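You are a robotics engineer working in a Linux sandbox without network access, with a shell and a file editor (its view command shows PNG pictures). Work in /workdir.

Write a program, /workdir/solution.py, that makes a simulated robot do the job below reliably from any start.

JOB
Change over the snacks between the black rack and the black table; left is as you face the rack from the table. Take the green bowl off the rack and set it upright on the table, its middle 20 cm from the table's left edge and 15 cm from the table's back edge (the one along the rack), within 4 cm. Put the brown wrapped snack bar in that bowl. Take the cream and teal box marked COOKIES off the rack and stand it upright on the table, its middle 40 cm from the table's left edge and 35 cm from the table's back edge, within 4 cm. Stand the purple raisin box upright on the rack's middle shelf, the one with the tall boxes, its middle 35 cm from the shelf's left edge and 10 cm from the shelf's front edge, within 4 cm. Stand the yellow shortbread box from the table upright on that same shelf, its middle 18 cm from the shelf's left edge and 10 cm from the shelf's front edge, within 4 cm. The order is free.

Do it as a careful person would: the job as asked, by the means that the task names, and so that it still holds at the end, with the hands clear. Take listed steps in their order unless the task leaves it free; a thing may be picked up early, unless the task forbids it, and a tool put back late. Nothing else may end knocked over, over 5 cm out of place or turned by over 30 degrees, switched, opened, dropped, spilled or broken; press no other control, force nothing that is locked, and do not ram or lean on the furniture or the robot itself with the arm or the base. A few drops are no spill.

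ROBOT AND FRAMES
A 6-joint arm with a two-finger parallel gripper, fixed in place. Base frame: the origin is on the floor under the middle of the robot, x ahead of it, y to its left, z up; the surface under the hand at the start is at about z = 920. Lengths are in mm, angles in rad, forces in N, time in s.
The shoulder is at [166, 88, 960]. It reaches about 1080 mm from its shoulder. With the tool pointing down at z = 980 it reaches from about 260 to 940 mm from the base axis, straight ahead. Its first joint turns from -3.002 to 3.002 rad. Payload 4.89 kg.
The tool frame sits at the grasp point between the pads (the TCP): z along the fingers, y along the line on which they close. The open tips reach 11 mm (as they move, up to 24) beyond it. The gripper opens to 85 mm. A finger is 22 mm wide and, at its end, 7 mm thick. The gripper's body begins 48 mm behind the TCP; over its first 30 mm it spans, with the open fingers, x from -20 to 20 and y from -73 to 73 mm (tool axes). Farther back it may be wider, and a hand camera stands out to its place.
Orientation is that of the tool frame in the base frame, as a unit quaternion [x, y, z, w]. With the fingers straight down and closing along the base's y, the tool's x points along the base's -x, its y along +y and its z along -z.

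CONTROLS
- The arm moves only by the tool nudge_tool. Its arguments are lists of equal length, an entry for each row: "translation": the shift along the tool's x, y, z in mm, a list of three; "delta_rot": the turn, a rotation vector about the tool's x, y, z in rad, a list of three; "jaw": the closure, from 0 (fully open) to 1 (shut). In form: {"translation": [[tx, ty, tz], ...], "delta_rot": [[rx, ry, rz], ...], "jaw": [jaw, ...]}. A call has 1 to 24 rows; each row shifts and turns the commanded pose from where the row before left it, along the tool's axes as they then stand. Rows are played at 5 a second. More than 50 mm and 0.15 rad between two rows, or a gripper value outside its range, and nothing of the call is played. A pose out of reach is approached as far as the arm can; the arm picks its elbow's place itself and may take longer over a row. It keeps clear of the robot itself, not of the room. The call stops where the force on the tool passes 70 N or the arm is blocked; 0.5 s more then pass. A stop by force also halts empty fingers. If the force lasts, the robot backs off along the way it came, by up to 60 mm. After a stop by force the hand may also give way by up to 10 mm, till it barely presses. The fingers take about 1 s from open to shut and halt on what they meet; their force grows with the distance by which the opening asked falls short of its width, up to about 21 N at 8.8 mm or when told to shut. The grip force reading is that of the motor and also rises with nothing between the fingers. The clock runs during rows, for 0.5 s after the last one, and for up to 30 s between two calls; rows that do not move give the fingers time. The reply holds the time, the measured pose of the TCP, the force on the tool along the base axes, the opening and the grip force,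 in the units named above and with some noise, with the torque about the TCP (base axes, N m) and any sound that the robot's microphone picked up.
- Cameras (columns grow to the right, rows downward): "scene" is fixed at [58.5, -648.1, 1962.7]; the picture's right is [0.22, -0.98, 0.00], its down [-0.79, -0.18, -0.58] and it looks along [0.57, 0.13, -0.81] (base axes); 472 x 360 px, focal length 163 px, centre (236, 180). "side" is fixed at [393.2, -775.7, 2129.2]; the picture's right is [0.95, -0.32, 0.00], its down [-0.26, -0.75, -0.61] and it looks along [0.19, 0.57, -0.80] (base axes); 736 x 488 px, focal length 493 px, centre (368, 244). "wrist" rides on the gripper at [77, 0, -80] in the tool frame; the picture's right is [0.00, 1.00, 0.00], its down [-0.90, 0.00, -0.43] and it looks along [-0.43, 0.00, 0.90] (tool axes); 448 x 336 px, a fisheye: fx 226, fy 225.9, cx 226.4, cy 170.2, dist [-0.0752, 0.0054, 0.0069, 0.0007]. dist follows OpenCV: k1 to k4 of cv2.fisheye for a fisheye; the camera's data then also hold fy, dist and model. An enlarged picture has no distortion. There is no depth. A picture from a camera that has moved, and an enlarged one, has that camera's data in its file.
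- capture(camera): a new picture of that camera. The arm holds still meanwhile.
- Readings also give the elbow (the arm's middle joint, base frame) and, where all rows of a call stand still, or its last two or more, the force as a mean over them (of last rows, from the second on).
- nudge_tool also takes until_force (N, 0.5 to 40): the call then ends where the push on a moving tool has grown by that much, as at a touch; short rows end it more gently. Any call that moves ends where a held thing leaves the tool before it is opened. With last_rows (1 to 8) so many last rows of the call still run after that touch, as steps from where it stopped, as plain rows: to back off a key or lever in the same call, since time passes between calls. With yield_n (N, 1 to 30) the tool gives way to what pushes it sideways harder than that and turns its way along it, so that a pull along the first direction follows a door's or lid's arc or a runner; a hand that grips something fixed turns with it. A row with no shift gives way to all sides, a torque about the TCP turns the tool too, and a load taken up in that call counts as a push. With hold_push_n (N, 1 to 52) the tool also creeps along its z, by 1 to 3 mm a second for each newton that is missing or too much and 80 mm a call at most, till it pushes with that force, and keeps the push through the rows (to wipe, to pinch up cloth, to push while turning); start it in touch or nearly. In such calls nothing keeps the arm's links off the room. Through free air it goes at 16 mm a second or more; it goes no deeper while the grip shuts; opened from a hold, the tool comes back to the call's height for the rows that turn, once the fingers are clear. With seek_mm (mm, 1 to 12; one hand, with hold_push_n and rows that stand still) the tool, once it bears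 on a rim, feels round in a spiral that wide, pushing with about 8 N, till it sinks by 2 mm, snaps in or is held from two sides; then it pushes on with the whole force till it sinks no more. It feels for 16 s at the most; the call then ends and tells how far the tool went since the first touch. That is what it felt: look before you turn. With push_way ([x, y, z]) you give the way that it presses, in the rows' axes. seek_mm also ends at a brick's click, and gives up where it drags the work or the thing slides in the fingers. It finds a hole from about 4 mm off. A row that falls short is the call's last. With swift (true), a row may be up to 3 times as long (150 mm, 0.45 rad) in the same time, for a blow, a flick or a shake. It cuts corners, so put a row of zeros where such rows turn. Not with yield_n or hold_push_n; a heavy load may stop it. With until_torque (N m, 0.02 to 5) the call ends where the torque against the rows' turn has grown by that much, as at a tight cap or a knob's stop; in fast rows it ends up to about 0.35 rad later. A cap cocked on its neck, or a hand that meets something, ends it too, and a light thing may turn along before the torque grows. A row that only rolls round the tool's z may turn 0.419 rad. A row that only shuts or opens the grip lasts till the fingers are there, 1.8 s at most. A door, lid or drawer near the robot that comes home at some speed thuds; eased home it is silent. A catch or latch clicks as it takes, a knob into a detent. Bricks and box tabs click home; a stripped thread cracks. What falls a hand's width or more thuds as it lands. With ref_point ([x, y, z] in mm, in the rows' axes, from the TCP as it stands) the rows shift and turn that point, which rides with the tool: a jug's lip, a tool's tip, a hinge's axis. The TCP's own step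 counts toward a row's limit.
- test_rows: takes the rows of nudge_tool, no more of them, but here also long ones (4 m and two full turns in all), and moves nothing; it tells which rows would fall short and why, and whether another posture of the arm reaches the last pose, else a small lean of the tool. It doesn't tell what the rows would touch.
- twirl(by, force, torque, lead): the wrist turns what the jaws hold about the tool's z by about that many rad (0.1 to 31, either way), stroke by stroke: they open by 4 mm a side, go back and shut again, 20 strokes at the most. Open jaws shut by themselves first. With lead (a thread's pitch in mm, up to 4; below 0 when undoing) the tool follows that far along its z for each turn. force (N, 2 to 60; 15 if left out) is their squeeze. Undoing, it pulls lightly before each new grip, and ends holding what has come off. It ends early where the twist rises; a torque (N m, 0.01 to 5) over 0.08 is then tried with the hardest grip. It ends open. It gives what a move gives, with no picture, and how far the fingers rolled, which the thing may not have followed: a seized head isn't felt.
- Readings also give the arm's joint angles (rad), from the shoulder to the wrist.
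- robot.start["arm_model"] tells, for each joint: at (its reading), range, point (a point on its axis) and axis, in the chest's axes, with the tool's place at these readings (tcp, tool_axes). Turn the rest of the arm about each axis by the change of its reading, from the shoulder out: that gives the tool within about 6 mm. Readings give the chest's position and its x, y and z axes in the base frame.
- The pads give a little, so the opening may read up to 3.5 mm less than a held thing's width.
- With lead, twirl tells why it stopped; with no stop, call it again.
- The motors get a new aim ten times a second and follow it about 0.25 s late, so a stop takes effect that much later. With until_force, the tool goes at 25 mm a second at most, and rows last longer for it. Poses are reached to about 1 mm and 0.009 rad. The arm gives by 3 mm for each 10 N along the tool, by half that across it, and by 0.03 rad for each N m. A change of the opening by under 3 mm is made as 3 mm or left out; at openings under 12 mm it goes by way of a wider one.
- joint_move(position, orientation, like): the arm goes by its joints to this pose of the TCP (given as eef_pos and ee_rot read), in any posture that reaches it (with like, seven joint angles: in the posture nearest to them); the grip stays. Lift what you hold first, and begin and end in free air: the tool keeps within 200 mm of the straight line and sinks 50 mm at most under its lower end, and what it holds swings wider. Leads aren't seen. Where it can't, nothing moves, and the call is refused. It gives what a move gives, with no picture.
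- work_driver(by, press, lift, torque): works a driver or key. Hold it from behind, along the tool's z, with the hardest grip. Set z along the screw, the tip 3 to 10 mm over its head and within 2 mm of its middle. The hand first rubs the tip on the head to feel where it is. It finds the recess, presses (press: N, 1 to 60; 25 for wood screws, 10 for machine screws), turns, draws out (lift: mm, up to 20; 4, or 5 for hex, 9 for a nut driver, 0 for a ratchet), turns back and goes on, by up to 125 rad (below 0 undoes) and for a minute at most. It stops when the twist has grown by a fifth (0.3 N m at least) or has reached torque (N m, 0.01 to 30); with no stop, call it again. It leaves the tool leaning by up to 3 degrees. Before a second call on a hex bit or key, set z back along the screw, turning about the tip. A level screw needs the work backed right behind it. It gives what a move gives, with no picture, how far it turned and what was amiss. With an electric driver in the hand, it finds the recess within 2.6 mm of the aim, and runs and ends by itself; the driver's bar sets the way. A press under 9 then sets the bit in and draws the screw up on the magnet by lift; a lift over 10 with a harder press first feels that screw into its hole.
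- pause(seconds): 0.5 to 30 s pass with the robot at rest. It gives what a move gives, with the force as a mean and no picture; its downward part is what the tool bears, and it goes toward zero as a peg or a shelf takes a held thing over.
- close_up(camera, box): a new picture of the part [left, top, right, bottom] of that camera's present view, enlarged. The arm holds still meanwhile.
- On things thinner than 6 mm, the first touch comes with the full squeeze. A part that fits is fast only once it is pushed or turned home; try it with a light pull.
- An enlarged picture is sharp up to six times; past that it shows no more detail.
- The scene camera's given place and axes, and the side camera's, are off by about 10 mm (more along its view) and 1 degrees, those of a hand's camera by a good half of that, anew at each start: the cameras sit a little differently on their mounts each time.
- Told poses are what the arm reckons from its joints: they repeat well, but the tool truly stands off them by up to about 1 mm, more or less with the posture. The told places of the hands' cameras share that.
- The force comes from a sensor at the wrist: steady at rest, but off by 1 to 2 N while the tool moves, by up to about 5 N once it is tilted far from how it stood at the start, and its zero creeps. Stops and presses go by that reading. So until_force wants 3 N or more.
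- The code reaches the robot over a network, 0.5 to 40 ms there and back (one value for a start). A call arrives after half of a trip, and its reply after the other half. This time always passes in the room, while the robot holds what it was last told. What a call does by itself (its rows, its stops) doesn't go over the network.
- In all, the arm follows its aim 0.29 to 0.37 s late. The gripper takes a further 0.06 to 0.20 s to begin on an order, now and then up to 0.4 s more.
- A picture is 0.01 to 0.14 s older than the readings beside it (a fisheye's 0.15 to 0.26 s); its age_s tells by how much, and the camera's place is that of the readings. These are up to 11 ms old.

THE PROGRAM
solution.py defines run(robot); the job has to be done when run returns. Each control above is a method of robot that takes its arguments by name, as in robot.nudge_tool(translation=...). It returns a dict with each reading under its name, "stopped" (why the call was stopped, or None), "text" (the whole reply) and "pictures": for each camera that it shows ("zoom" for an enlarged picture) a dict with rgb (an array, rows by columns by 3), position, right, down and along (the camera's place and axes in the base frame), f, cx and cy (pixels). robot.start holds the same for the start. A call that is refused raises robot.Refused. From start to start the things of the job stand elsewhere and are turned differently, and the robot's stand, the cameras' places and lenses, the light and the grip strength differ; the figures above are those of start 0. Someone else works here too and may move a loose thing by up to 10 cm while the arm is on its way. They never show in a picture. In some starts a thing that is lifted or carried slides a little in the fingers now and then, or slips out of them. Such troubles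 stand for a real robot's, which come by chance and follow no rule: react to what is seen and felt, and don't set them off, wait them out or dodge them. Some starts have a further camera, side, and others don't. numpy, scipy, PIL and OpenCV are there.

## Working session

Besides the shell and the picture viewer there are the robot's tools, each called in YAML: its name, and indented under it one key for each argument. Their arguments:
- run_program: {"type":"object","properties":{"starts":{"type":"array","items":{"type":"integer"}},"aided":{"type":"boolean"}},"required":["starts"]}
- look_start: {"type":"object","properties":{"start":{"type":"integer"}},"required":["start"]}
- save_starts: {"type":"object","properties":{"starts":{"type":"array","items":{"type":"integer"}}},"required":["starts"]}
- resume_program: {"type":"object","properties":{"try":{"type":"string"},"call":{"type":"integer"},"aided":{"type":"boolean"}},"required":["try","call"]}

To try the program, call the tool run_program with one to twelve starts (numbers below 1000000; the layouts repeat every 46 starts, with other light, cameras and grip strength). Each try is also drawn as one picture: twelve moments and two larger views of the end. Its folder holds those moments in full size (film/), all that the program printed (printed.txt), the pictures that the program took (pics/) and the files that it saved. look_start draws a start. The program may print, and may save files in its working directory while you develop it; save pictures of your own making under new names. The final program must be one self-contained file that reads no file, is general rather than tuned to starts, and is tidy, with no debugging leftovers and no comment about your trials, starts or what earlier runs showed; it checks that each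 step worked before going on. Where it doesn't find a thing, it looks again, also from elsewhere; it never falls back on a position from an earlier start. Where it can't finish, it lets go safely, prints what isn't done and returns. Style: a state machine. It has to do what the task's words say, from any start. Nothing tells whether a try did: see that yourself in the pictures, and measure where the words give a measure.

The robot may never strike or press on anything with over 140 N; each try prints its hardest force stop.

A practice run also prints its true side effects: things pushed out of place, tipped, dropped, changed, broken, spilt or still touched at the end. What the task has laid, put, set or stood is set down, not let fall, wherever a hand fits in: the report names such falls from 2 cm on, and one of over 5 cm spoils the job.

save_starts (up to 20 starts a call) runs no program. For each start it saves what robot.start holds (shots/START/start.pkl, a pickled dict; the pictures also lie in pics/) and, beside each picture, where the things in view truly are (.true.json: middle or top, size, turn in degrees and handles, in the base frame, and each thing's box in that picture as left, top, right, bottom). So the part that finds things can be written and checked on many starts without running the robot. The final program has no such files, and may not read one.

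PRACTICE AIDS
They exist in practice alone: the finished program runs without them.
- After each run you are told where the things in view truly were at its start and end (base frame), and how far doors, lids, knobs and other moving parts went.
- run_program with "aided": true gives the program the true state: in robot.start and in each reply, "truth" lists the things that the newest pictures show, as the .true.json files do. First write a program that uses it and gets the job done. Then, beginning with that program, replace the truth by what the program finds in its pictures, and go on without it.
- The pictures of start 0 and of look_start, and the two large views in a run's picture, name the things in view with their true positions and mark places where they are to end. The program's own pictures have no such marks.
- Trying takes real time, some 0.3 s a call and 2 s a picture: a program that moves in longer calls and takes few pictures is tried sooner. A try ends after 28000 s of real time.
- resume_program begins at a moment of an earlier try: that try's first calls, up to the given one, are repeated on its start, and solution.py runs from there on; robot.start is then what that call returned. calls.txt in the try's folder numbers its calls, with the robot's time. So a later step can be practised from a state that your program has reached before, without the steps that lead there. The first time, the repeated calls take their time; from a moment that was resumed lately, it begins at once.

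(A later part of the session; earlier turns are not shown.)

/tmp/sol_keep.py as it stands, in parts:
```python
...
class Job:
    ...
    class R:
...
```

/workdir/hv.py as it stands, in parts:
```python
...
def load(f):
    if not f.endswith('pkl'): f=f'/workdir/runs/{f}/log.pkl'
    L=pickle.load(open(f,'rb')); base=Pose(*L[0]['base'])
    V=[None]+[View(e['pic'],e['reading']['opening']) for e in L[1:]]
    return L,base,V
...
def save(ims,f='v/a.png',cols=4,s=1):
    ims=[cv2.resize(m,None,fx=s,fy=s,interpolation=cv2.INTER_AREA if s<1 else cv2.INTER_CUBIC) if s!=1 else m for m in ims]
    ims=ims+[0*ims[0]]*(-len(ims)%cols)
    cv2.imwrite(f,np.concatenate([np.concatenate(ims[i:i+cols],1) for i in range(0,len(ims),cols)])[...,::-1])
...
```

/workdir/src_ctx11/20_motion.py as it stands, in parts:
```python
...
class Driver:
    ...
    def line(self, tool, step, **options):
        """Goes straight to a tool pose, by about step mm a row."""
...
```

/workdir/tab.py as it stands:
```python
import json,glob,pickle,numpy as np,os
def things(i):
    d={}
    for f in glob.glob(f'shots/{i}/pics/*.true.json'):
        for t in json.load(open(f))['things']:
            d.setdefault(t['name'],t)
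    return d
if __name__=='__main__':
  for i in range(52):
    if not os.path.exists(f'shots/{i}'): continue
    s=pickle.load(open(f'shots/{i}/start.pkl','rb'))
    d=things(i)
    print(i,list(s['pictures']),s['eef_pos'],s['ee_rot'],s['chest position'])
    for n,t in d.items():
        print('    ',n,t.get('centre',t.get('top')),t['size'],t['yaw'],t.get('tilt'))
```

run_program:
  starts: [310,311,312,313,314,315,316,317,318,319,320,321]

```text
start 310: the program ran to its end; ended at 637 s after 263 calls; force stops 0; side effects: none; picture: runs/069_start310/film.png
truly, at the start (base frame, mm): bowl middle [862.0, 38.0, 1290.0], turned 105.0 degrees; black table top [780.0, -729.0, 920.0], turned -45.0 degrees; cookie box middle [966.0, -179.0, 1327.0], turned 19.0 degrees; raisin box middle [441.0, -316.0, 987.0], turned -60.0 degrees; rack's box shelf top [1048.0, 83.0, 1265.0], turned -45.0 degrees; shortbread box middle [757.0, -473.0, 957.0], turned 45.0 degrees; snack bar middle [737.0, -220.0, 931.0], turned 29.0 degrees
truly, at the end (base frame, mm): bowl middle [589.0, -169.0, 945.0], turned -160.0 degrees; black table top [780.0, -729.0, 920.0], turned -45.0 degrees; cookie box middle [587.0, -445.0, 982.0], turned 35.0 degrees; raisin box middle [839.0, -8.0, 1332.0], turned 35.0 degrees; rack's box shelf top [1048.0, 83.0, 1265.0], turned -45.0 degrees; shortbread box middle [719.0, 115.0, 1302.0], turned 85.0 degrees; snack bar middle [581.0, -168.0, 959.0], turned 0.0 degrees; mug middle [861.0, -126.0, 1614.0], turned -98.0 degrees; bowl middle [982.0, -232.0, 1602.0], turned -45.0 degrees; kettle corn box middle [1117.0, -290.0, 1345.0], turned 41.0 degrees
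carry: the green bowl has left the fingers
All done.

start 311: the program ran to its end; ended at 735 s after 280 calls; force stops 0; side effects: none; picture: runs/069_start311/film.png
truly, at the start (base frame, mm): bowl middle [612.0, -553.0, 1290.0], turned 26.0 degrees; black table top [-14.0, -1067.0, 920.0], turned -90.0 degrees; cookie box middle [575.0, -809.0, 1327.0], turned 5.0 degrees; raisin box middle [71.0, -576.0, 987.0], turned -98.0 degrees; rack's box shelf top [749.0, -683.0, 1265.0], turned -90.0 degrees; shortbread box middle [150.0, -870.0, 957.0], turned 0.0 degrees; snack bar middle [258.0, -875.0, 931.0], turned -92.0 degrees
truly, at the end (base frame, mm): bowl middle [249.0, -531.0, 945.0], turned 130.0 degrees; black table top [-14.0, -1067.0, 920.0], turned -90.0 degrees; cookie box middle [55.0, -730.0, 982.0], turned 0.0 degrees; raisin box middle [541.0, -600.0, 1332.0], turned -29.0 degrees; rack's box shelf top [749.0, -683.0, 1265.0], turned -90.0 degrees; shortbread box middle [542.0, -430.0, 1302.0], turned 40.0 degrees; snack bar middle [248.0, -519.0, 958.0], turned -75.0 degrees; mug middle [469.0, -698.0, 1614.0], turned -143.0 degrees
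truly, parts that move: pastry box flap turns from 0 (shut) to 170 (open) degrees: -0 at the start, -0 to -0 on the way, -0 at the end
The green bowl is not where it was.
All done.

start 312: the program ran to its end; ended at 633 s after 260 calls; force stops 0; side effects: none; picture: runs/069_start312/film.png
truly, at the start (base frame, mm): bowl middle [568.0, 657.0, 1290.0], turned 128.0 degrees; black table top [1067.0, 85.0, 920.0], turned 0.0 degrees; cookie box middle [813.0, 629.0, 1327.0], turned 128.0 degrees; raisin box middle [557.0, 180.0, 987.0], turned 82.0 degrees; rack's box shelf top [683.0, 849.0, 1265.0], turned 0.0 degrees; shortbread box middle [869.0, 196.0, 957.0], turned -92.0 degrees; snack bar middle [917.0, 416.0, 931.0], turned 132.0 degrees
truly, at the end (base frame, mm): bowl middle [531.0, 355.0, 945.0], turned -112.0 degrees; black table top [1067.0, 85.0, 920.0], turned 0.0 degrees; cookie box middle [730.0, 151.0, 982.0], turned 90.0 degrees; raisin box middle [599.0, 640.0, 1332.0], turned 90.0 degrees; rack's box shelf top [683.0, 849.0, 1265.0], turned 0.0 degrees; shortbread box middle [430.0, 640.0, 1302.0], turned -49.0 degrees; snack bar middle [522.0, 350.0, 958.0], turned 28.0 degrees; mug middle [698.0, 569.0, 1614.0], turned -53.0 degrees; bowl middle [859.0, 580.0, 1602.0], turned 0.0 degrees; kettle corn box middle [995.0, 634.0, 1345.0], turned 86.0 degrees; mug middle [1030.0, 569.0, 1613.0], turned -52.0 degrees
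truly, parts that move: pastry box flap turns from 0 (shut) to 170 (open) degrees: -0 at the start, -0 to -0 on the way, -0 at the end; left table drawer slides from 0 (shut) to 330 (open) mm: 0 at the start, 0 to 0 on the way, 0 at the end
All done.

start 313: the program ran to its end; ended at 629 s after 256 calls; force stops 0; side effects: none; picture: runs/069_start313/film.png
truly, at the start (base frame, mm): bowl middle [783.0, 88.0, 1290.0], turned 140.0 degrees; black table top [744.0, -623.0, 920.0], turned -45.0 degrees; cookie box middle [982.0, -29.0, 1327.0], turned 111.0 degrees; raisin box middle [500.0, -186.0, 987.0], turned -70.0 degrees; rack's box shelf top [1012.0, 188.0, 1265.0], turned -45.0 degrees; shortbread box middle [759.0, -330.0, 957.0], turned 133.0 degrees; snack bar middle [716.0, -42.0, 931.0], turned -39.0 degrees
truly, at the end (base frame, mm): bowl middle [547.0, -52.0, 945.0], turned -69.0 degrees; black table top [744.0, -623.0, 920.0], turned -45.0 degrees; cookie box middle [548.0, -345.0, 982.0], turned -105.0 degrees; raisin box middle [803.0, 100.0, 1332.0], turned 5.0 degrees; rack's box shelf top [1012.0, 188.0, 1265.0], turned -45.0 degrees; shortbread box middle [681.0, 219.0, 1302.0], turned -135.0 degrees; snack bar middle [552.0, -61.0, 958.0], turned -59.0 degrees; mug middle [825.0, -20.0, 1614.0], turned -98.0 degrees; bowl middle [947.0, -127.0, 1602.0], turned -45.0 degrees
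The cookie box has shifted in the fingers.
The shortbread box is not where it was.
The shortbread box has shifted in the fingers.
The shortbread box has shifted in the fingers.
All done.

start 314: the program ran to its end; ended at 746 s after 313 calls; force stops 0; side effects: none; picture: runs/069_start314/film.png
truly, at the start (base frame, mm): bowl middle [895.0, -8.0, 1290.0], turned -17.0 degrees; black table top [745.0, -764.0, 920.0], turned -45.0 degrees; cookie box middle [977.0, -181.0, 1327.0], turned 33.0 degrees; raisin box middle [443.0, -361.0, 987.0], turned 40.0 degrees; rack's box shelf top [1012.0, 47.0, 1265.0], turned -45.0 degrees; shortbread box middle [721.0, -509.0, 957.0], turned 45.0 degrees; snack bar middle [849.0, -388.0, 931.0], turned 37.0 degrees
truly, at the end (base frame, mm): bowl middle [551.0, -198.0, 945.0], turned -54.0 degrees; black table top [745.0, -764.0, 920.0], turned -45.0 degrees; cookie box middle [550.0, -478.0, 982.0], turned 55.0 degrees; raisin box middle [804.0, -40.0, 1332.0], turned 35.0 degrees; rack's box shelf top [1012.0, 47.0, 1265.0], turned -45.0 degrees; shortbread box middle [682.0, 79.0, 1302.0], turned 85.0 degrees; snack bar middle [539.0, -195.0, 957.0], turned -15.0 degrees; mug middle [825.0, -161.0, 1614.0], turned -98.0 degrees; bowl middle [947.0, -268.0, 1602.0], turned -45.0 degrees
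truly, parts that move: pastry box flap turns from 0 (shut) to 170 (open) degrees: -0 at the start, -0 to -0 on the way, -0 at the end; left table drawer slides from 0 (shut) to 330 (open) mm: 0 at the start, 0 to 0 on the way, 0 at the end
The green bowl is not where it was.
carry: the green bowl has left the fingers
lift: the snack bar has left the fingers
All done.

start 315: the program ran to its end; ended at 730 s after 312 calls; force stops 0; side effects: none; picture: runs/069_start315/film.png
truly, at the start (base frame, mm): bowl middle [799.0, 6.0, 1290.0], turned -130.0 degrees; black table top [780.0, -729.0, 920.0], turned -45.0 degrees; cookie box middle [982.0, -164.0, 1327.0], turned -106.0 degrees; raisin box middle [526.0, -303.0, 987.0], turned -125.0 degrees; rack's box shelf top [1048.0, 83.0, 1265.0], turned -45.0 degrees; shortbread box middle [757.0, -473.0, 957.0], turned 45.0 degrees; snack bar middle [755.0, -305.0, 931.0], turned -167.0 degrees
truly, at the end (base frame, mm): bowl middle [590.0, -160.0, 945.0], turned -45.0 degrees; black table top [780.0, -729.0, 920.0], turned -45.0 degrees; cookie box middle [586.0, -444.0, 982.0], turned -145.0 degrees; raisin box middle [840.0, -6.0, 1332.0], turned -135.0 degrees; rack's box shelf top [1048.0, 83.0, 1265.0], turned -45.0 degrees; shortbread box middle [719.0, 113.0, 1302.0], turned 85.0 degrees; snack bar middle [582.0, -155.0, 959.0], turned 165.0 degrees; mug middle [861.0, -126.0, 1614.0], turned -98.0 degrees; bowl middle [982.0, -232.0, 1602.0], turned -45.0 degrees
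truly, parts that move: pastry box flap turns from 0 (shut) to 170 (open) degrees: -0 at the start, -0 to -0 on the way, -0 at the end; left table drawer slides from 0 (shut) to 330 (open) mm: 0 at the start, 0 to 0 on the way, 0 at the end
The green bowl is not where it was.
carry: the green bowl has left the fingers
The shortbread box has shifted in the fingers.
All done.

start 316: the program ran to its end; ended at 577 s after 239 calls; force stops 0; side effects: none; picture: runs/069_start316/film.png
truly, at the start (base frame, mm): bowl middle [693.0, -23.0, 1290.0], turned -109.0 degrees; black table top [674.0, -765.0, 920.0], turned -45.0 degrees; cookie box middle [919.0, -179.0, 1327.0], turned 0.0 degrees; raisin box middle [346.0, -402.0, 987.0], turned -4.0 degrees; rack's box shelf top [942.0, 47.0, 1265.0], turned -45.0 degrees; shortbread box middle [621.0, -547.0, 957.0], turned 21.0 degrees; snack bar middle [727.0, -324.0, 931.0], turned 136.0 degrees
truly, at the end (base frame, mm): bowl middle [482.0, -197.0, 945.0], turned 24.0 degrees; black table top [674.0, -765.0, 920.0], turned -45.0 degrees; cookie box middle [478.0, -481.0, 982.0], turned -165.0 degrees; raisin box middle [736.0, -39.0, 1332.0], turned -135.0 degrees; rack's box shelf top [942.0, 47.0, 1265.0], turned -45.0 degrees; shortbread box middle [612.0, 79.0, 1302.0], turned 75.0 degrees; snack bar middle [472.0, -197.0, 959.0], turned 0.0 degrees; mug middle [754.0, -161.0, 1614.0], turned -98.0 degrees; bowl middle [876.0, -268.0, 1602.0], turned -45.0 degrees
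truly, parts that move: left table drawer slides from 0 (shut) to 330 (open) mm: 0 at the start, 0 to 0 on the way, 0 at the end
All done.

start 317: the program ran to its end; ended at 679 s after 285 calls; force stops 0; side effects: none; picture: runs/069_start317/film.png
truly, at the start (base frame, mm): bowl middle [572.0, 699.0, 1290.0], turned -173.0 degrees; black table top [1017.0, 35.0, 920.0], turned 0.0 degrees; cookie box middle [767.0, 618.0, 1327.0], turned -125.0 degrees; raisin box middle [542.0, 101.0, 987.0], turned -93.0 degrees; rack's box shelf top [633.0, 799.0, 1265.0], turned 0.0 degrees; shortbread box middle [832.0, 183.0, 957.0], turned 96.0 degrees; snack bar middle [770.0, 365.0, 931.0], turned -159.0 degrees
truly, at the end (base frame, mm): bowl middle [473.0, 302.0, 945.0], turned -65.0 degrees; black table top [1017.0, 35.0, 920.0], turned 0.0 degrees; cookie box middle [680.0, 105.0, 982.0], turned 70.0 degrees; raisin box middle [547.0, 590.0, 1332.0], turned -90.0 degrees; rack's box shelf top [633.0, 799.0, 1265.0], turned 0.0 degrees; shortbread box middle [379.0, 586.0, 1302.0], turned 130.0 degrees; snack bar middle [502.0, 320.0, 961.0], turned -151.0 degrees; mug middle [648.0, 519.0, 1614.0], turned -53.0 degrees; bowl middle [809.0, 530.0, 1602.0], turned 0.0 degrees
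truly, parts that move: pastry box flap turns from 0 (shut) to 170 (open) degrees: -0 at the start, -0 to -0 on the way, -0 at the end; left table drawer slides from 0 (shut) to 330 (open) mm: 0 at the start, 0 to 0 on the way, 0 at the end
The cookie box has shifted in the fingers.
The shortbread box has shifted in the fingers.
The raisin box has shifted in the fingers.
carry: the raisin box has left the fingers
All done.

start 318: the program ran to its end; ended at 668 s after 280 calls; force stops 0; side effects: none; picture: runs/069_start318/film.png
truly, at the start (base frame, mm): bowl middle [762.0, 78.0, 1290.0], turned 26.0 degrees; black table top [674.0, -694.0, 920.0], turned -45.0 degrees; cookie box middle [937.0, -84.0, 1327.0], turned 82.0 degrees; raisin box middle [401.0, -257.0, 987.0], turned 96.0 degrees; rack's box shelf top [942.0, 118.0, 1265.0], turned -45.0 degrees; shortbread box middle [651.0, -438.0, 957.0], turned 45.0 degrees; snack bar middle [619.0, -237.0, 931.0], turned -3.0 degrees
truly, at the end (base frame, mm): bowl middle [481.0, -127.0, 945.0], turned 140.0 degrees; black table top [674.0, -694.0, 920.0], turned -45.0 degrees; cookie box middle [481.0, -409.0, 982.0], turned 35.0 degrees; raisin box middle [733.0, 30.0, 1332.0], turned -156.0 degrees; rack's box shelf top [942.0, 118.0, 1265.0], turned -45.0 degrees; shortbread box middle [613.0, 150.0, 1302.0], turned 95.0 degrees; snack bar middle [474.0, -122.0, 960.0], turned -15.0 degrees; mug middle [754.0, -91.0, 1614.0], turned -98.0 degrees; bowl middle [876.0, -197.0, 1602.0], turned -45.0 degrees
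truly, parts that move: pastry box flap turns from 0 (shut) to 170 (open) degrees: -0 at the start, -0 to -0 on the way, -0 at the end; left table drawer slides from 0 (shut) to 330 (open) mm: 0 at the start, 0 to 0 on the way, 0 at the end
The shortbread box is not where it was.
All done.

start 319: the program ran to its end; ended at 728 s after 292 calls; force stops 0; side effects: none; picture: runs/069_start319/film.png
truly, at the start (base frame, mm): bowl middle [861.0, 55.0, 1290.0], turned -38.0 degrees; black table top [709.0, -729.0, 920.0], turned -45.0 degrees; cookie box middle [932.0, -119.0, 1327.0], turned -94.0 degrees; raisin box middle [441.0, -327.0, 987.0], turned 83.0 degrees; rack's box shelf top [977.0, 82.0, 1265.0], turned -45.0 degrees; shortbread box middle [686.0, -474.0, 957.0], turned 45.0 degrees; snack bar middle [718.0, -334.0, 931.0], turned 131.0 degrees
truly, at the end (base frame, mm): bowl middle [523.0, -158.0, 945.0], turned 58.0 degrees; black table top [709.0, -729.0, 920.0], turned -45.0 degrees; cookie box middle [516.0, -447.0, 982.0], turned -155.0 degrees; raisin box middle [777.0, -6.0, 1332.0], turned -155.0 degrees; rack's box shelf top [977.0, 82.0, 1265.0], turned -45.0 degrees; shortbread box middle [650.0, 115.0, 1302.0], turned 95.0 degrees; snack bar middle [515.0, -160.0, 959.0], turned 0.0 degrees; mug middle [790.0, -126.0, 1614.0], turned -98.0 degrees; bowl middle [911.0, -233.0, 1602.0], turned -45.0 degrees
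truly, parts that move: pastry box flap turns from 0 (shut) to 170 (open) degrees: -0 at the start, -0 to -0 on the way, -0 at the end
The shortbread box is not where it was.
All done.

start 320: the program ran to its end; ended at 585 s after 237 calls; force stops 0; side effects: none; picture: runs/069_start320/film.png
truly, at the start (base frame, mm): bowl middle [830.0, -55.0, 1290.0], turned -48.0 degrees; black table top [709.0, -800.0, 920.0], turned -45.0 degrees; cookie box middle [961.0, -162.0, 1327.0], turned 44.0 degrees; raisin box middle [412.0, -389.0, 987.0], turned 139.0 degrees; rack's box shelf top [977.0, 12.0, 1265.0], turned -45.0 degrees; shortbread box middle [686.0, -544.0, 957.0], turned 45.0 degrees; snack bar middle [641.0, -331.0, 931.0], turned -137.0 degrees; mug middle [790.0, -196.0, 1614.0], turned -98.0 degrees
truly, at the end (base frame, mm): bowl middle [515.0, -232.0, 945.0], turned 52.0 degrees; black table top [709.0, -800.0, 920.0], turned -45.0 degrees; cookie box middle [516.0, -514.0, 982.0], turned 45.0 degrees; raisin box middle [767.0, -79.0, 1332.0], turned -166.0 degrees; rack's box shelf top [977.0, 12.0, 1265.0], turned -45.0 degrees; shortbread box middle [649.0, 44.0, 1302.0], turned 86.0 degrees; snack bar middle [506.0, -228.0, 958.0], turned 165.0 degrees; mug middle [790.0, -196.0, 1614.0], turned -98.0 degrees; bowl middle [912.0, -303.0, 1602.0], turned -45.0 degrees
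truly, parts that move: pastry box flap turns from 0 (shut) to 170 (open) degrees: -0 at the start, -0 to -0 on the way, -0 at the end
All done.

start 321: the program ran to its end; ended at 964 s after 393 calls; force stops 0; side effects: none; picture: runs/069_start321/film.png
truly, at the start (base frame, mm): bowl middle [755.0, -594.0, 1290.0], turned 170.0 degrees; black table top [86.0, -1067.0, 920.0], turned -90.0 degrees; cookie box middle [606.0, -810.0, 1327.0], turned -26.0 degrees; raisin box middle [135.0, -584.0, 987.0], turned 13.0 degrees; rack's box shelf top [849.0, -683.0, 1265.0], turned -90.0 degrees; shortbread box middle [250.0, -870.0, 957.0], turned 0.0 degrees; snack bar middle [424.0, -740.0, 931.0], turned 179.0 degrees
truly, at the end (base frame, mm): bowl middle [356.0, -526.0, 945.0], turned -89.0 degrees; black table top [86.0, -1067.0, 920.0], turned -90.0 degrees; cookie box middle [153.0, -727.0, 982.0], turned 10.0 degrees; raisin box middle [641.0, -599.0, 1332.0], turned 179.0 degrees; rack's box shelf top [849.0, -683.0, 1265.0], turned -90.0 degrees; shortbread box middle [641.0, -429.0, 1302.0], turned -1.0 degrees; snack bar middle [352.0, -517.0, 959.0], turned 119.0 degrees; mug middle [569.0, -698.0, 1614.0], turned -143.0 degrees; bowl middle [580.0, -859.0, 1602.0], turned -90.0 degrees
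The shortbread box has shifted in the fingers.
carry: there is no way to carry the shortbread box
carry: there is no way to carry the shortbread box
The shortbread box has shifted in the fingers.
The shortbread box has shifted in the fingers.
carry: the raisin box has left the fingers
The shortbread box has shifted in the fingers.
The shortbread box has shifted in the fingers.
The shortbread box has shifted in the fingers.
All done.
```

```bash
cd /workdir && ls runs/069_start321; cat > chk.py <<'E'
import re,sys,glob,json,os,numpy as np
def check(name,line):
    it={}
    for m in re.finditer(r"([a-z' ]+?) (middle|top) \[([-\d., ]+)\], turned (-?[\d.]+) degrees([^;]*)",line.split('mm):')[1]):
        it.setdefault(m[1].strip(),(np.array(eval('['+m[3]+']')),float(m[4]),m[5]))
    p,y,_=it['black table']; y=np.radians(y); R=np.array([[np.cos(y),-np.sin(y)],[np.sin(y),np.cos(y)]])
    room=lambda q:R.T@(q[:2]-p[:2])+[737.2,-414.5]
    out=[];ok=True
    for n,g,z in (('bowl',(200,-150),945),('cookie box',(400,-350),982),('raisin box',(269,139),1332),('shortbread box',(99,139),1302)):
        q=it[n][0]; e=np.linalg.norm(room(q)-g); out.append('%s %.0f dz%.0f%s'%(n[:5],e,q[2]-z,it[n][2])); ok&=e<40 and abs(q[2]-z)<3 and not it[n][2]
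    b=it['snack bar'][0]; e=np.linalg.norm((b-it['bowl'][0])[:2]); out.append('bar %.0f z%.0f%s'%(e,b[2],it['snack bar'][2])); ok&=e<45 and b[2]<975
    print(name,'OK ' if ok else 'BAD',' | '.join(out))
for l in sys.stdin:
    if l.strip(): n,r=l.split(' ',1); check(n,'mm):'+r)
E
python chk.py <<'E'
310 bowl middle [589.0, -169.0, 945.0], turned -160.0 degrees; black table top [780.0, -729.0, 920.0], turned -45.0 degrees; cookie box middle [587.0, -445.0, 982.0], turned 35.0 degrees; raisin box middle [839.0, -8.0, 1332.0], turned 35.0 degrees; shortbread box middle [719.0, 115.0, 1302.0], turned 85.0 degrees; snack bar middle [581.0, -168.0, 959.0], turned 0.0 degrees
311 bowl middle [249.0, -531.0, 945.0], turned 130.0 degrees; black table top [-14.0, -1067.0, 920.0], turned -90.0 degrees; cookie box middle [55.0, -730.0, 982.0], turned 0.0 degrees; raisin box middle [541.0, -600.0, 1332.0], turned -29.0 degrees; shortbread box middle [542.0, -430.0, 1302.0], turned 40.0 degrees; snack bar middle [248.0, -519.0, 958.0], turned -75.0 degrees
312 bowl middle [531.0, 355.0, 945.0], turned -112.0 degrees; black table top [1067.0, 85.0, 920.0], turned 0.0 degrees; cookie box middle [730.0, 151.0, 982.0], turned 90.0 degrees; raisin box middle [599.0, 640.0, 1332.0], turned 90.0 degrees; shortbread box middle [430.0, 640.0, 1302.0], turned -49.0 degrees; snack bar middle [522.0, 350.0, 958.0], turned 28.0 degrees
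313 bowl middle [547.0, -52.0, 945.0], turned -69.0 degrees; black table top [744.0, -623.0, 920.0], turned -45.0 degrees; cookie box middle [548.0, -345.0, 982.0], turned -105.0 degrees; raisin box middle [803.0, 100.0, 1332.0], turned 5.0 degrees; shortbread box middle [681.0, 219.0, 1302.0], turned -135.0 degrees; snack bar middle [552.0, -61.0, 958.0], turned -59.0 degrees
314 bowl middle [551.0, -198.0, 945.0], turned -54.0 degrees; black table top [745.0, -764.0, 920.0], turned -45.0 degrees; cookie box middle [550.0, -478.0, 982.0], turned 55.0 degrees; raisin box middle [804.0, -40.0, 1332.0], turned 35.0 degrees; shortbread box middle [682.0, 79.0, 1302.0], turned 85.0 degrees; snack bar middle [539.0, -195.0, 957.0], turned -15.0 degrees
315 bowl middle [590.0, -160.0, 945.0], turned -45.0 degrees; black table top [780.0, -729.0, 920.0], turned -45.0 degrees; cookie box middle [586.0, -444.0, 982.0], turned -145.0 degrees; raisin box middle [840.0, -6.0, 1332.0], turned -135.0 degrees; shortbread box middle [719.0, 113.0, 1302.0], turned 85.0 degrees; snack bar middle [582.0, -155.0, 959.0], turned 165.0 degrees
316 bowl middle [482.0, -197.0, 945.0], turned 24.0 degrees; black table top [674.0, -765.0, 920.0], turned -45.0 degrees; cookie box middle [478.0, -481.0, 982.0], turned -165.0 degrees; raisin box middle [736.0, -39.0, 1332.0], turned -135.0 degrees; shortbread box middle [612.0, 79.0, 1302.0], turned 75.0 degrees; snack bar middle [472.0, -197.0, 959.0], turned 0.0 degrees
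317 bowl middle [473.0, 302.0, 945.0], turned -65.0 degrees; black table top [1017.0, 35.0, 920.0], turned 0.0 degrees; cookie box middle [680.0, 105.0, 982.0], turned 70.0 degrees; raisin box middle [547.0, 590.0, 1332.0], turned -90.0 degrees; shortbread box middle [379.0, 586.0, 1302.0], turned 130.0 degrees; snack bar middle [502.0, 320.0, 961.0], turned -151.0 degrees
318 bowl middle [481.0, -127.0, 945.0], turned 140.0 degrees; black table top [674.0, -694.0, 920.0], turned -45.0 degrees; cookie box middle [481.0, -409.0, 982.0], turned 35.0 degrees; raisin box middle [733.0, 30.0, 1332.0], turned -156.0 degrees; shortbread box middle [613.0, 150.0, 1302.0], turned 95.0 degrees; snack bar middle [474.0, -122.0, 960.0], turned -15.0 degrees
319 bowl middle [523.0, -158.0, 945.0], turned 58.0 degrees; black table top [709.0, -729.0, 920.0], turned -45.0 degrees; cookie box middle [516.0, -447.0, 982.0], turned -155.0 degrees; raisin box middle [777.0, -6.0, 1332.0], turned -155.0 degrees; shortbread box middle [650.0, 115.0, 1302.0], turned 95.0 degrees; snack bar middle [515.0, -160.0, 959.0], turned 0.0 degrees
320 bowl middle [515.0, -232.0, 945.0], turned 52.0 degrees; black table top [709.0, -800.0, 920.0], turned -45.0 degrees; cookie box middle [516.0, -514.0, 982.0], turned 45.0 degrees; raisin box middle [767.0, -79.0, 1332.0], turned -166.0 degrees; shortbread box middle [649.0, 44.0, 1302.0], turned 86.0 degrees; snack bar middle [506.0, -228.0, 958.0], turned 165.0 degrees
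321 bowl middle [356.0, -526.0, 945.0], turned -89.0 degrees; black table top [86.0, -1067.0, 920.0], turned -90.0 degrees; cookie box middle [153.0, -727.0, 982.0], turned 10.0 degrees; raisin box middle [641.0, -599.0, 1332.0], turned 179.0 degrees; shortbread box middle [641.0, -429.0, 1302.0], turned -1.0 degrees; snack bar middle [352.0, -517.0, 959.0], turned 119.0 degrees
E
```

```text
calls.txt
film
film.png
pics
printed.txt
solution.py
310 OK  bowl 7 dz0 | cooki 0 dz0 | raisi 2 dz0 | short 2 dz0 | bar 8 z959

311 OK  bowl 2 dz0 | cooki 5 dz0 | raisi 2 dz0 | short 3 dz0 | bar 12 z958

312 OK  bowl 6 dz0 | cooki 2 dz0 | raisi 2 dz0 | short 2 dz0 | bar 10 z958

313 OK  bowl 6 dz0 | cooki 7 dz0 | raisi 1 dz0 | short 3 dz0 | bar 10 z958

314 OK  bowl 1 dz0 | cooki 3 dz0 | raisi 2 dz0 | short 3 dz0 | bar 12 z957

315 OK  bowl 4 dz0 | cooki 2 dz0 | raisi 1 dz0 | short 1 dz0 | bar 9 z959

316 OK  bowl 1 dz0 | cooki 3 dz0 | raisi 4 dz0 | short 2 dz0 | bar 10 z959

317 OK  bowl 7 dz0 | cooki 6 dz0 | raisi 2 dz0 | short 3 dz0 | bar 34 z961

318 OK  bowl 0 dz0 | cooki 1 dz0 | raisi 2 dz0 | short 2 dz0 | bar 9 z960

319 OK  bowl 8 dz0 | cooki 2 dz0 | raisi 8 dz0 | short 2 dz0 | bar 8 z959

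320 OK  bowl 2 dz0 | cooki 2 dz0 | raisi 3 dz0 | short 1 dz0 | bar 10 z958

321 OK  bowl 7 dz0 | cooki 4 dz0 | raisi 2 dz0 | short 2 dz0 | bar 10 z959
```

View /workdir/runs/069_start317/film.png

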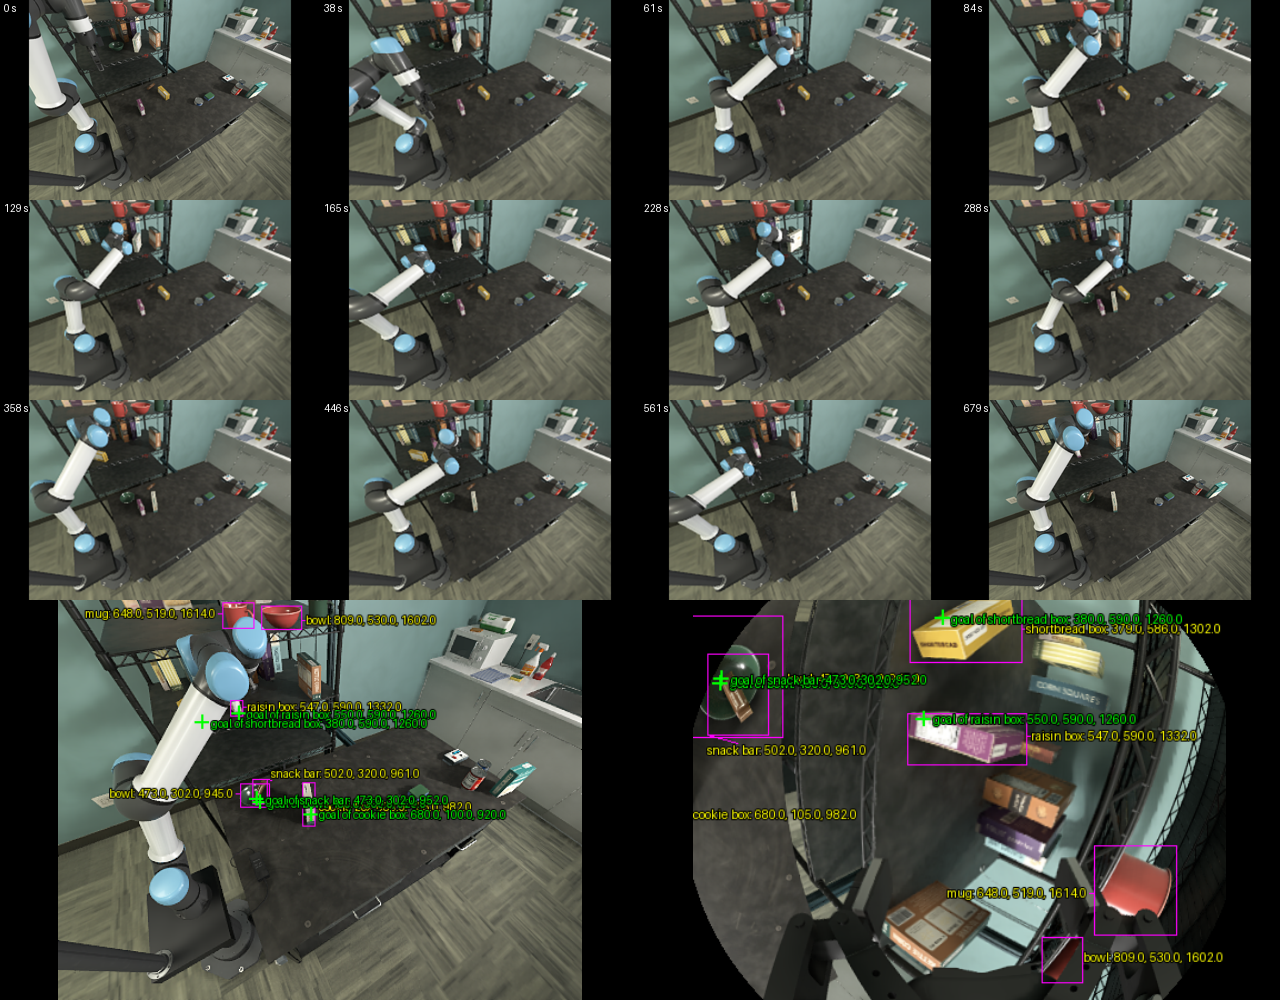

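View /workdir/runs/069_start321/film.png

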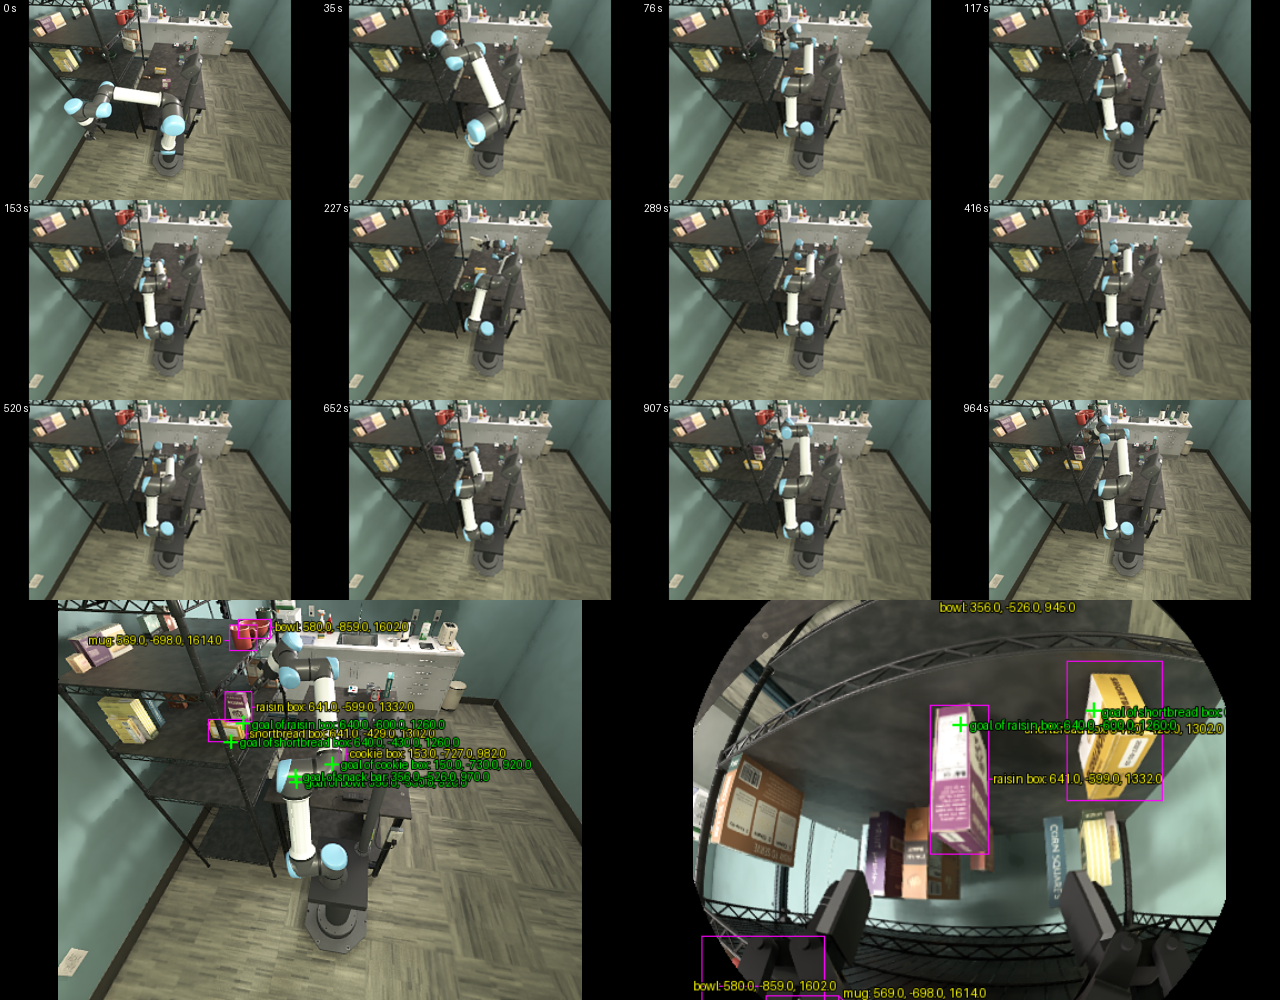

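```bash
cd /workdir && ls runs/069_start317/pics | grep -v json | tail -14; python - <<'E'
from PIL import Image
import glob
f=sorted(glob.glob('/workdir/runs/069_start317/pics/*wrist.png'))[-10:]
W=Image.new('RGB',(448*4,336*3))
for i,x in enumerate(f): W.paste(Image.open(x).convert('RGB'),(448*(i%4),336*(i//4)))
W.save('/workdir/v/b317.png')
E
```

```text
272_wrist.png
276_wrist.png
279_wrist.png
282_wrist.png
286_wrist.png
294_wrist.png
305_wrist.png
309_wrist.png
312_wrist.png
316_wrist.png
320_wrist.png
323_wrist.png
326_wrist.png
329_wrist.png
```

View /workdir/v/b317.png

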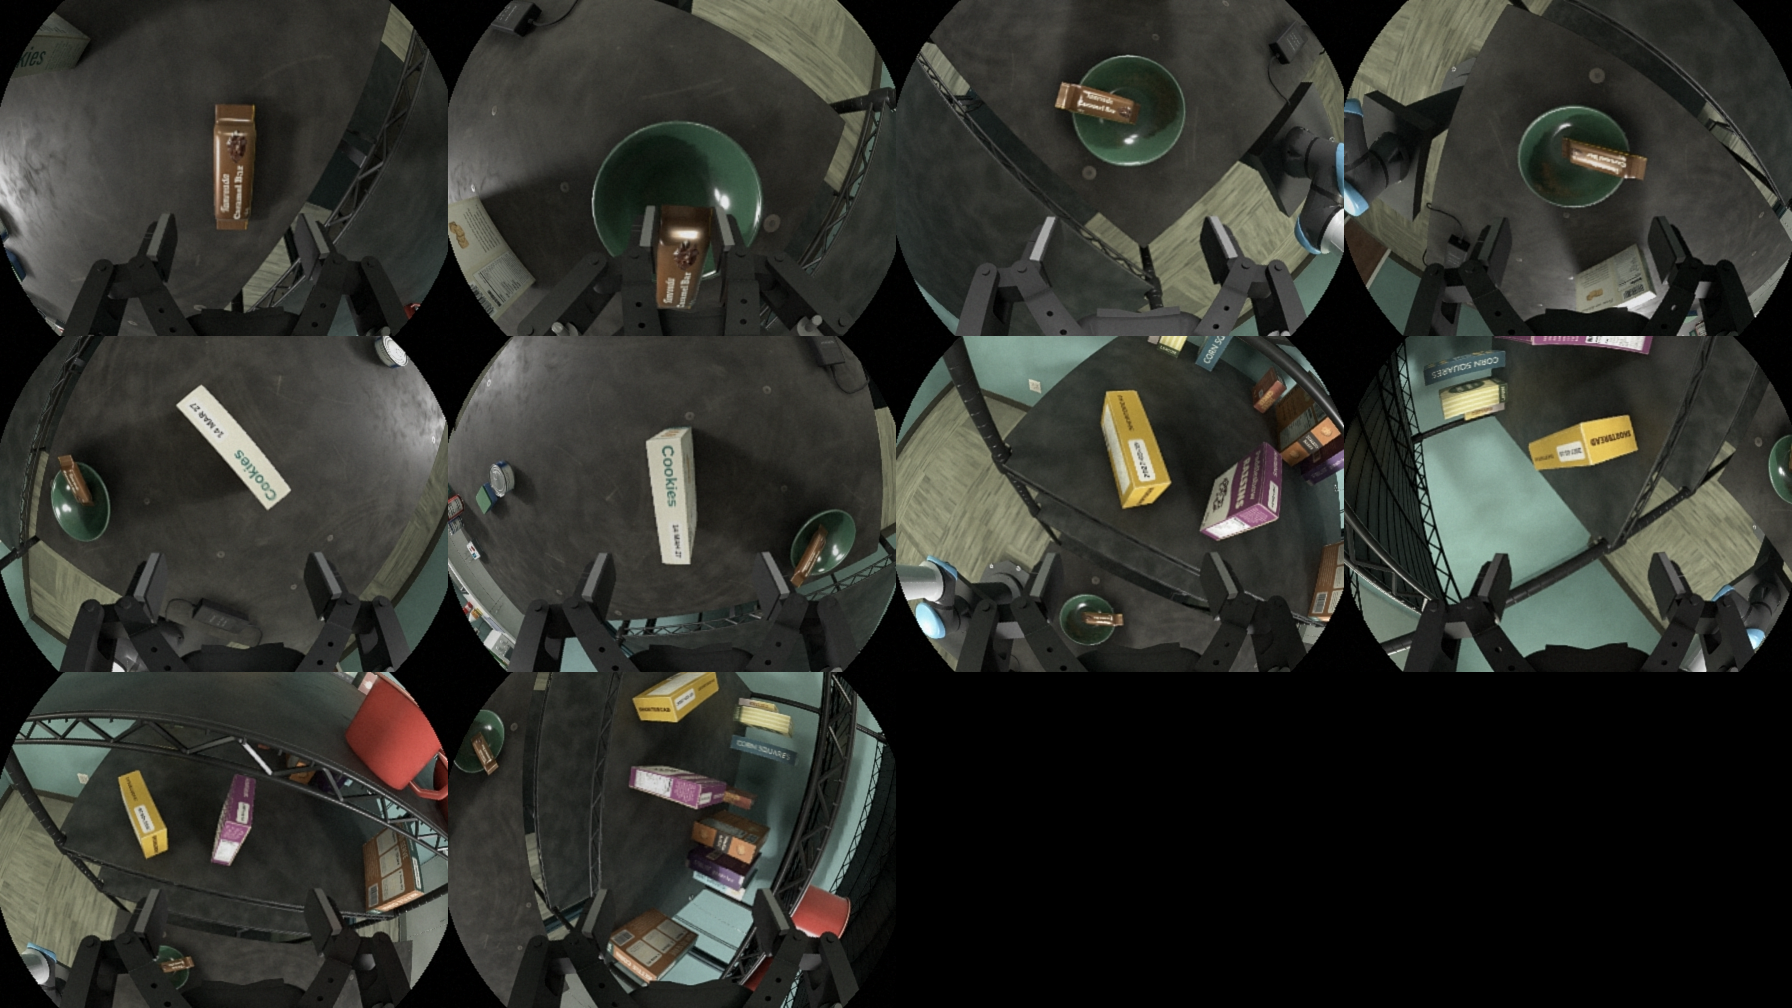

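```bash
cd /workdir && tail -42 runs/069_start317/calls.txt | cut -c1-170 | head -20; python - <<'E'
from PIL import Image,ImageDraw
import glob,numpy as np
# the picture with the bar in the fingers: brownest patch between the pads
W=Image.new('RGB',(448*4,336*3))
for i,s in enumerate(range(310,322)):
    best=None
    for x in sorted(glob.glob(f'/workdir/runs/069_start{s}/pics/*wrist.png')):
        a=np.asarray(Image.open(x).convert('RGB')).astype(float)+10
        p=a[225:290,215:250]; q=a[130:190,170:290]
        v=np.median(np.log(p[...,0]/p[...,1]))+2*np.median(np.log(q[...,1]/q[...,0]))
        if np.median(np.log(p[...,0]/p[...,1]))>0.12 and (best is None or v>best[0]): best=(v,x)
    if best:
        im=Image.open(best[1]).convert('RGB'); ImageDraw.Draw(im).text((5,5),f'{s} '+best[1][-14:],fill='yellow'); W.paste(im,(448*(i%4),336*(i//4)))
W.save('/workdir/v/b317.png')
E
```

```text
244 589.8 s pause
245 589.8 s capture
246 595.5 s nudge_tool
247 597.4 s nudge_tool
248 599.1 s nudge_tool
249 601.6 s nudge_tool
250 605.7 s nudge_tool
251 606.7 s pause
252 606.7 s capture
253 609.1 s nudge_tool
254 613.7 s nudge_tool
255 614.6 s nudge_tool
256 616.5 s nudge_tool
257 619.0 s nudge_tool
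258 621.1 s nudge_tool
259 623.0 s nudge_tool
260 627.5 s nudge_tool
261 628.6 s pause
262 628.6 s capture
263 633.0 s nudge_tool
```

View /workdir/v/b317.png

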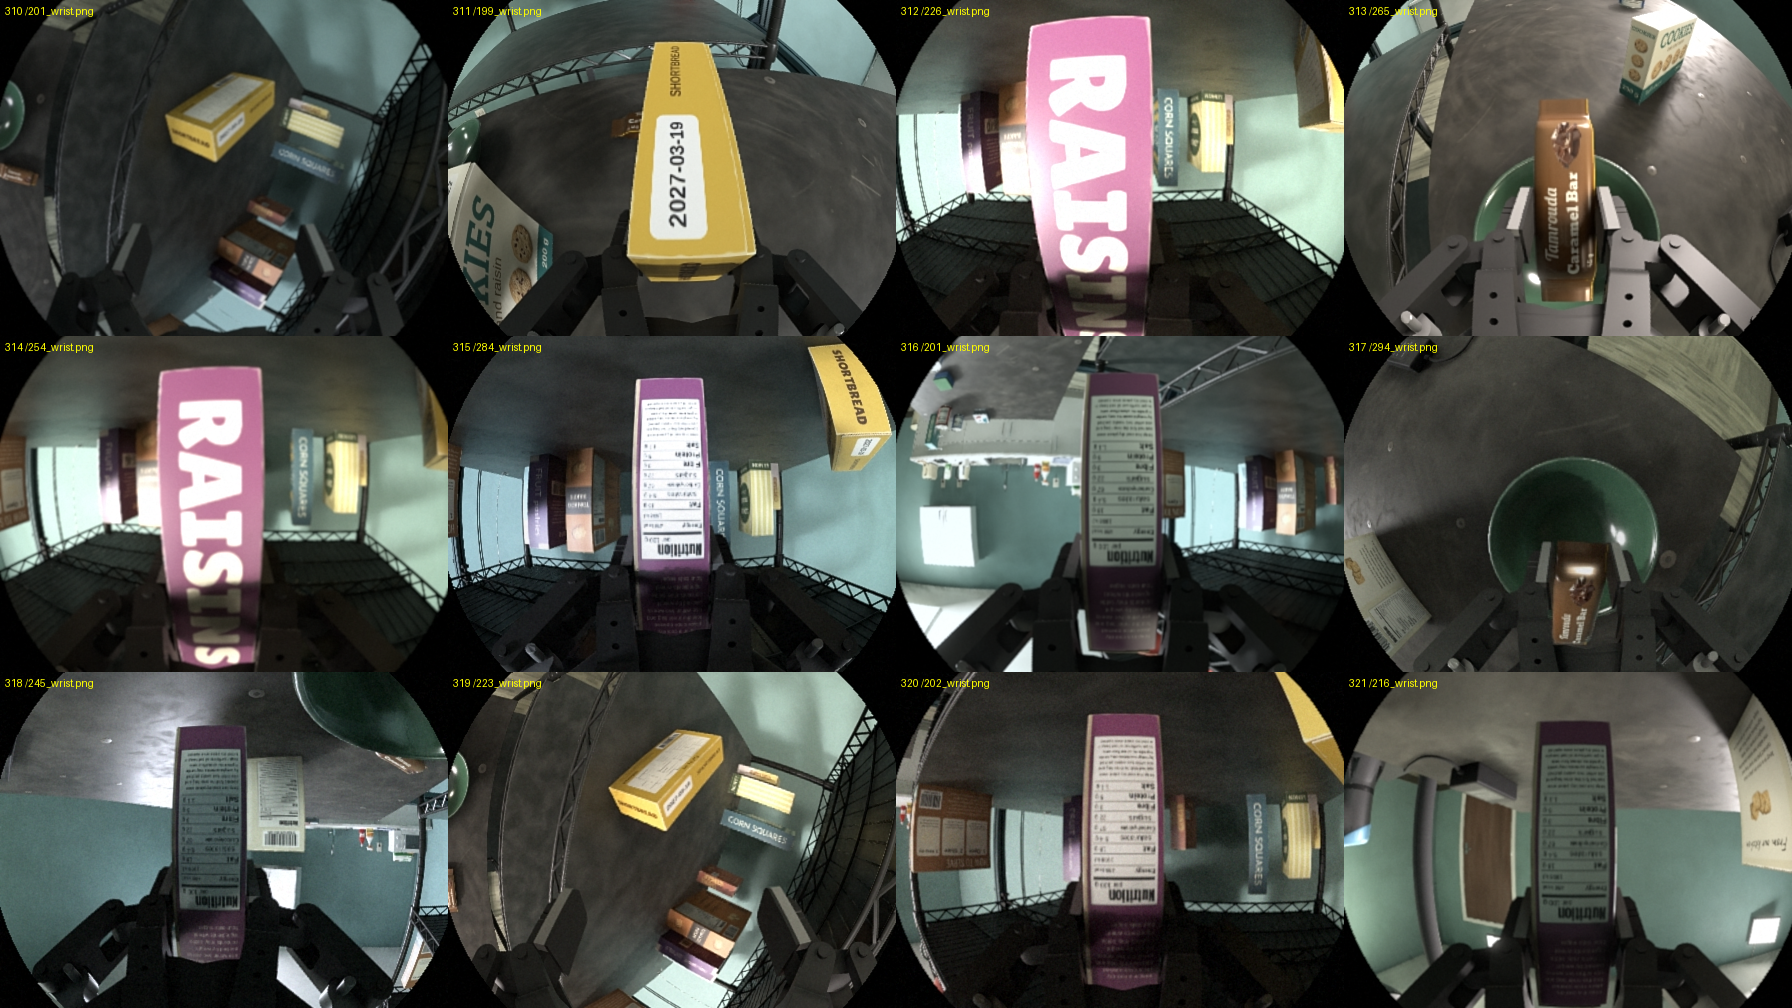

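```bash
cd /workdir; cat offl.py | head -60; cat > bb1.py <<'E'
import pickle,glob,numpy as np
out=[]
for f in sorted(glob.glob('runs/0[4-6]*/log.pkl')):
    try: L=pickle.load(open(f,'rb'))
    except Exception as e: continue
    for i,e in enumerate(L[1:],1):
        if 'check_bowl' in e.get('caller',[]) and e.get('hold'):
            out.append(dict(run=f.split('/')[1],i=i,e=e,start={k:v for k,v in L[0]['start'].items() if k!='pictures'}))
print(len(out)); pickle.dump(out,open('bb.pkl','wb'))
E
python bb1.py
```

```text
import glob,pickle,time,sys
def load_src(upto='99'):
    return ''.join(open(f).read() for f in sorted(glob.glob('/workdir/src/*.py')) if f.split('/')[-1][:2]<=upto)
exec(compile(load_src(),'all','exec'))
from tab import things as _things
np.set_printoptions(suppress=True,precision=2,linewidth=170)
TN={'green bowl':'bowl'}
def true_room(i):
    T=_things(i%46)['black table']; return Pose(vec(*T['top'][:2],0),about_z(rad(T['yaw'])))*Pose([-737.2,414.5,0])
class FakeRobot:
    def __init__(s,i): s.start=pickle.load(open(f'/workdir/shots/{i}/start.pkl','rb'))
def setup(i):
    d=Driver(FakeRobot(i%46)); base=true_room(i).inverse(); d.arm.stand_in(base); th=job_things(); tr=_things(i%46)
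    for t in th: r=tr[TN.get(t.name,t.name)]; t.pose=base*Pose(r['centre'],about_z(rad(r['yaw'])))
    return d,th,Planner(d,th)
def setq(d,q):
    d.reading=dict(d.reading); d.reading['joint angles']=np.insert(q,2,0)
def desc(tool):
    z=tool.R[:,2]; return f'az{np.degrees(np.arctan2(z[1],z[0])):.0f} dip{np.degrees(np.arcsin(-z[2])):.0f} cam{tool.R[2,0]:.1f}'
102
```

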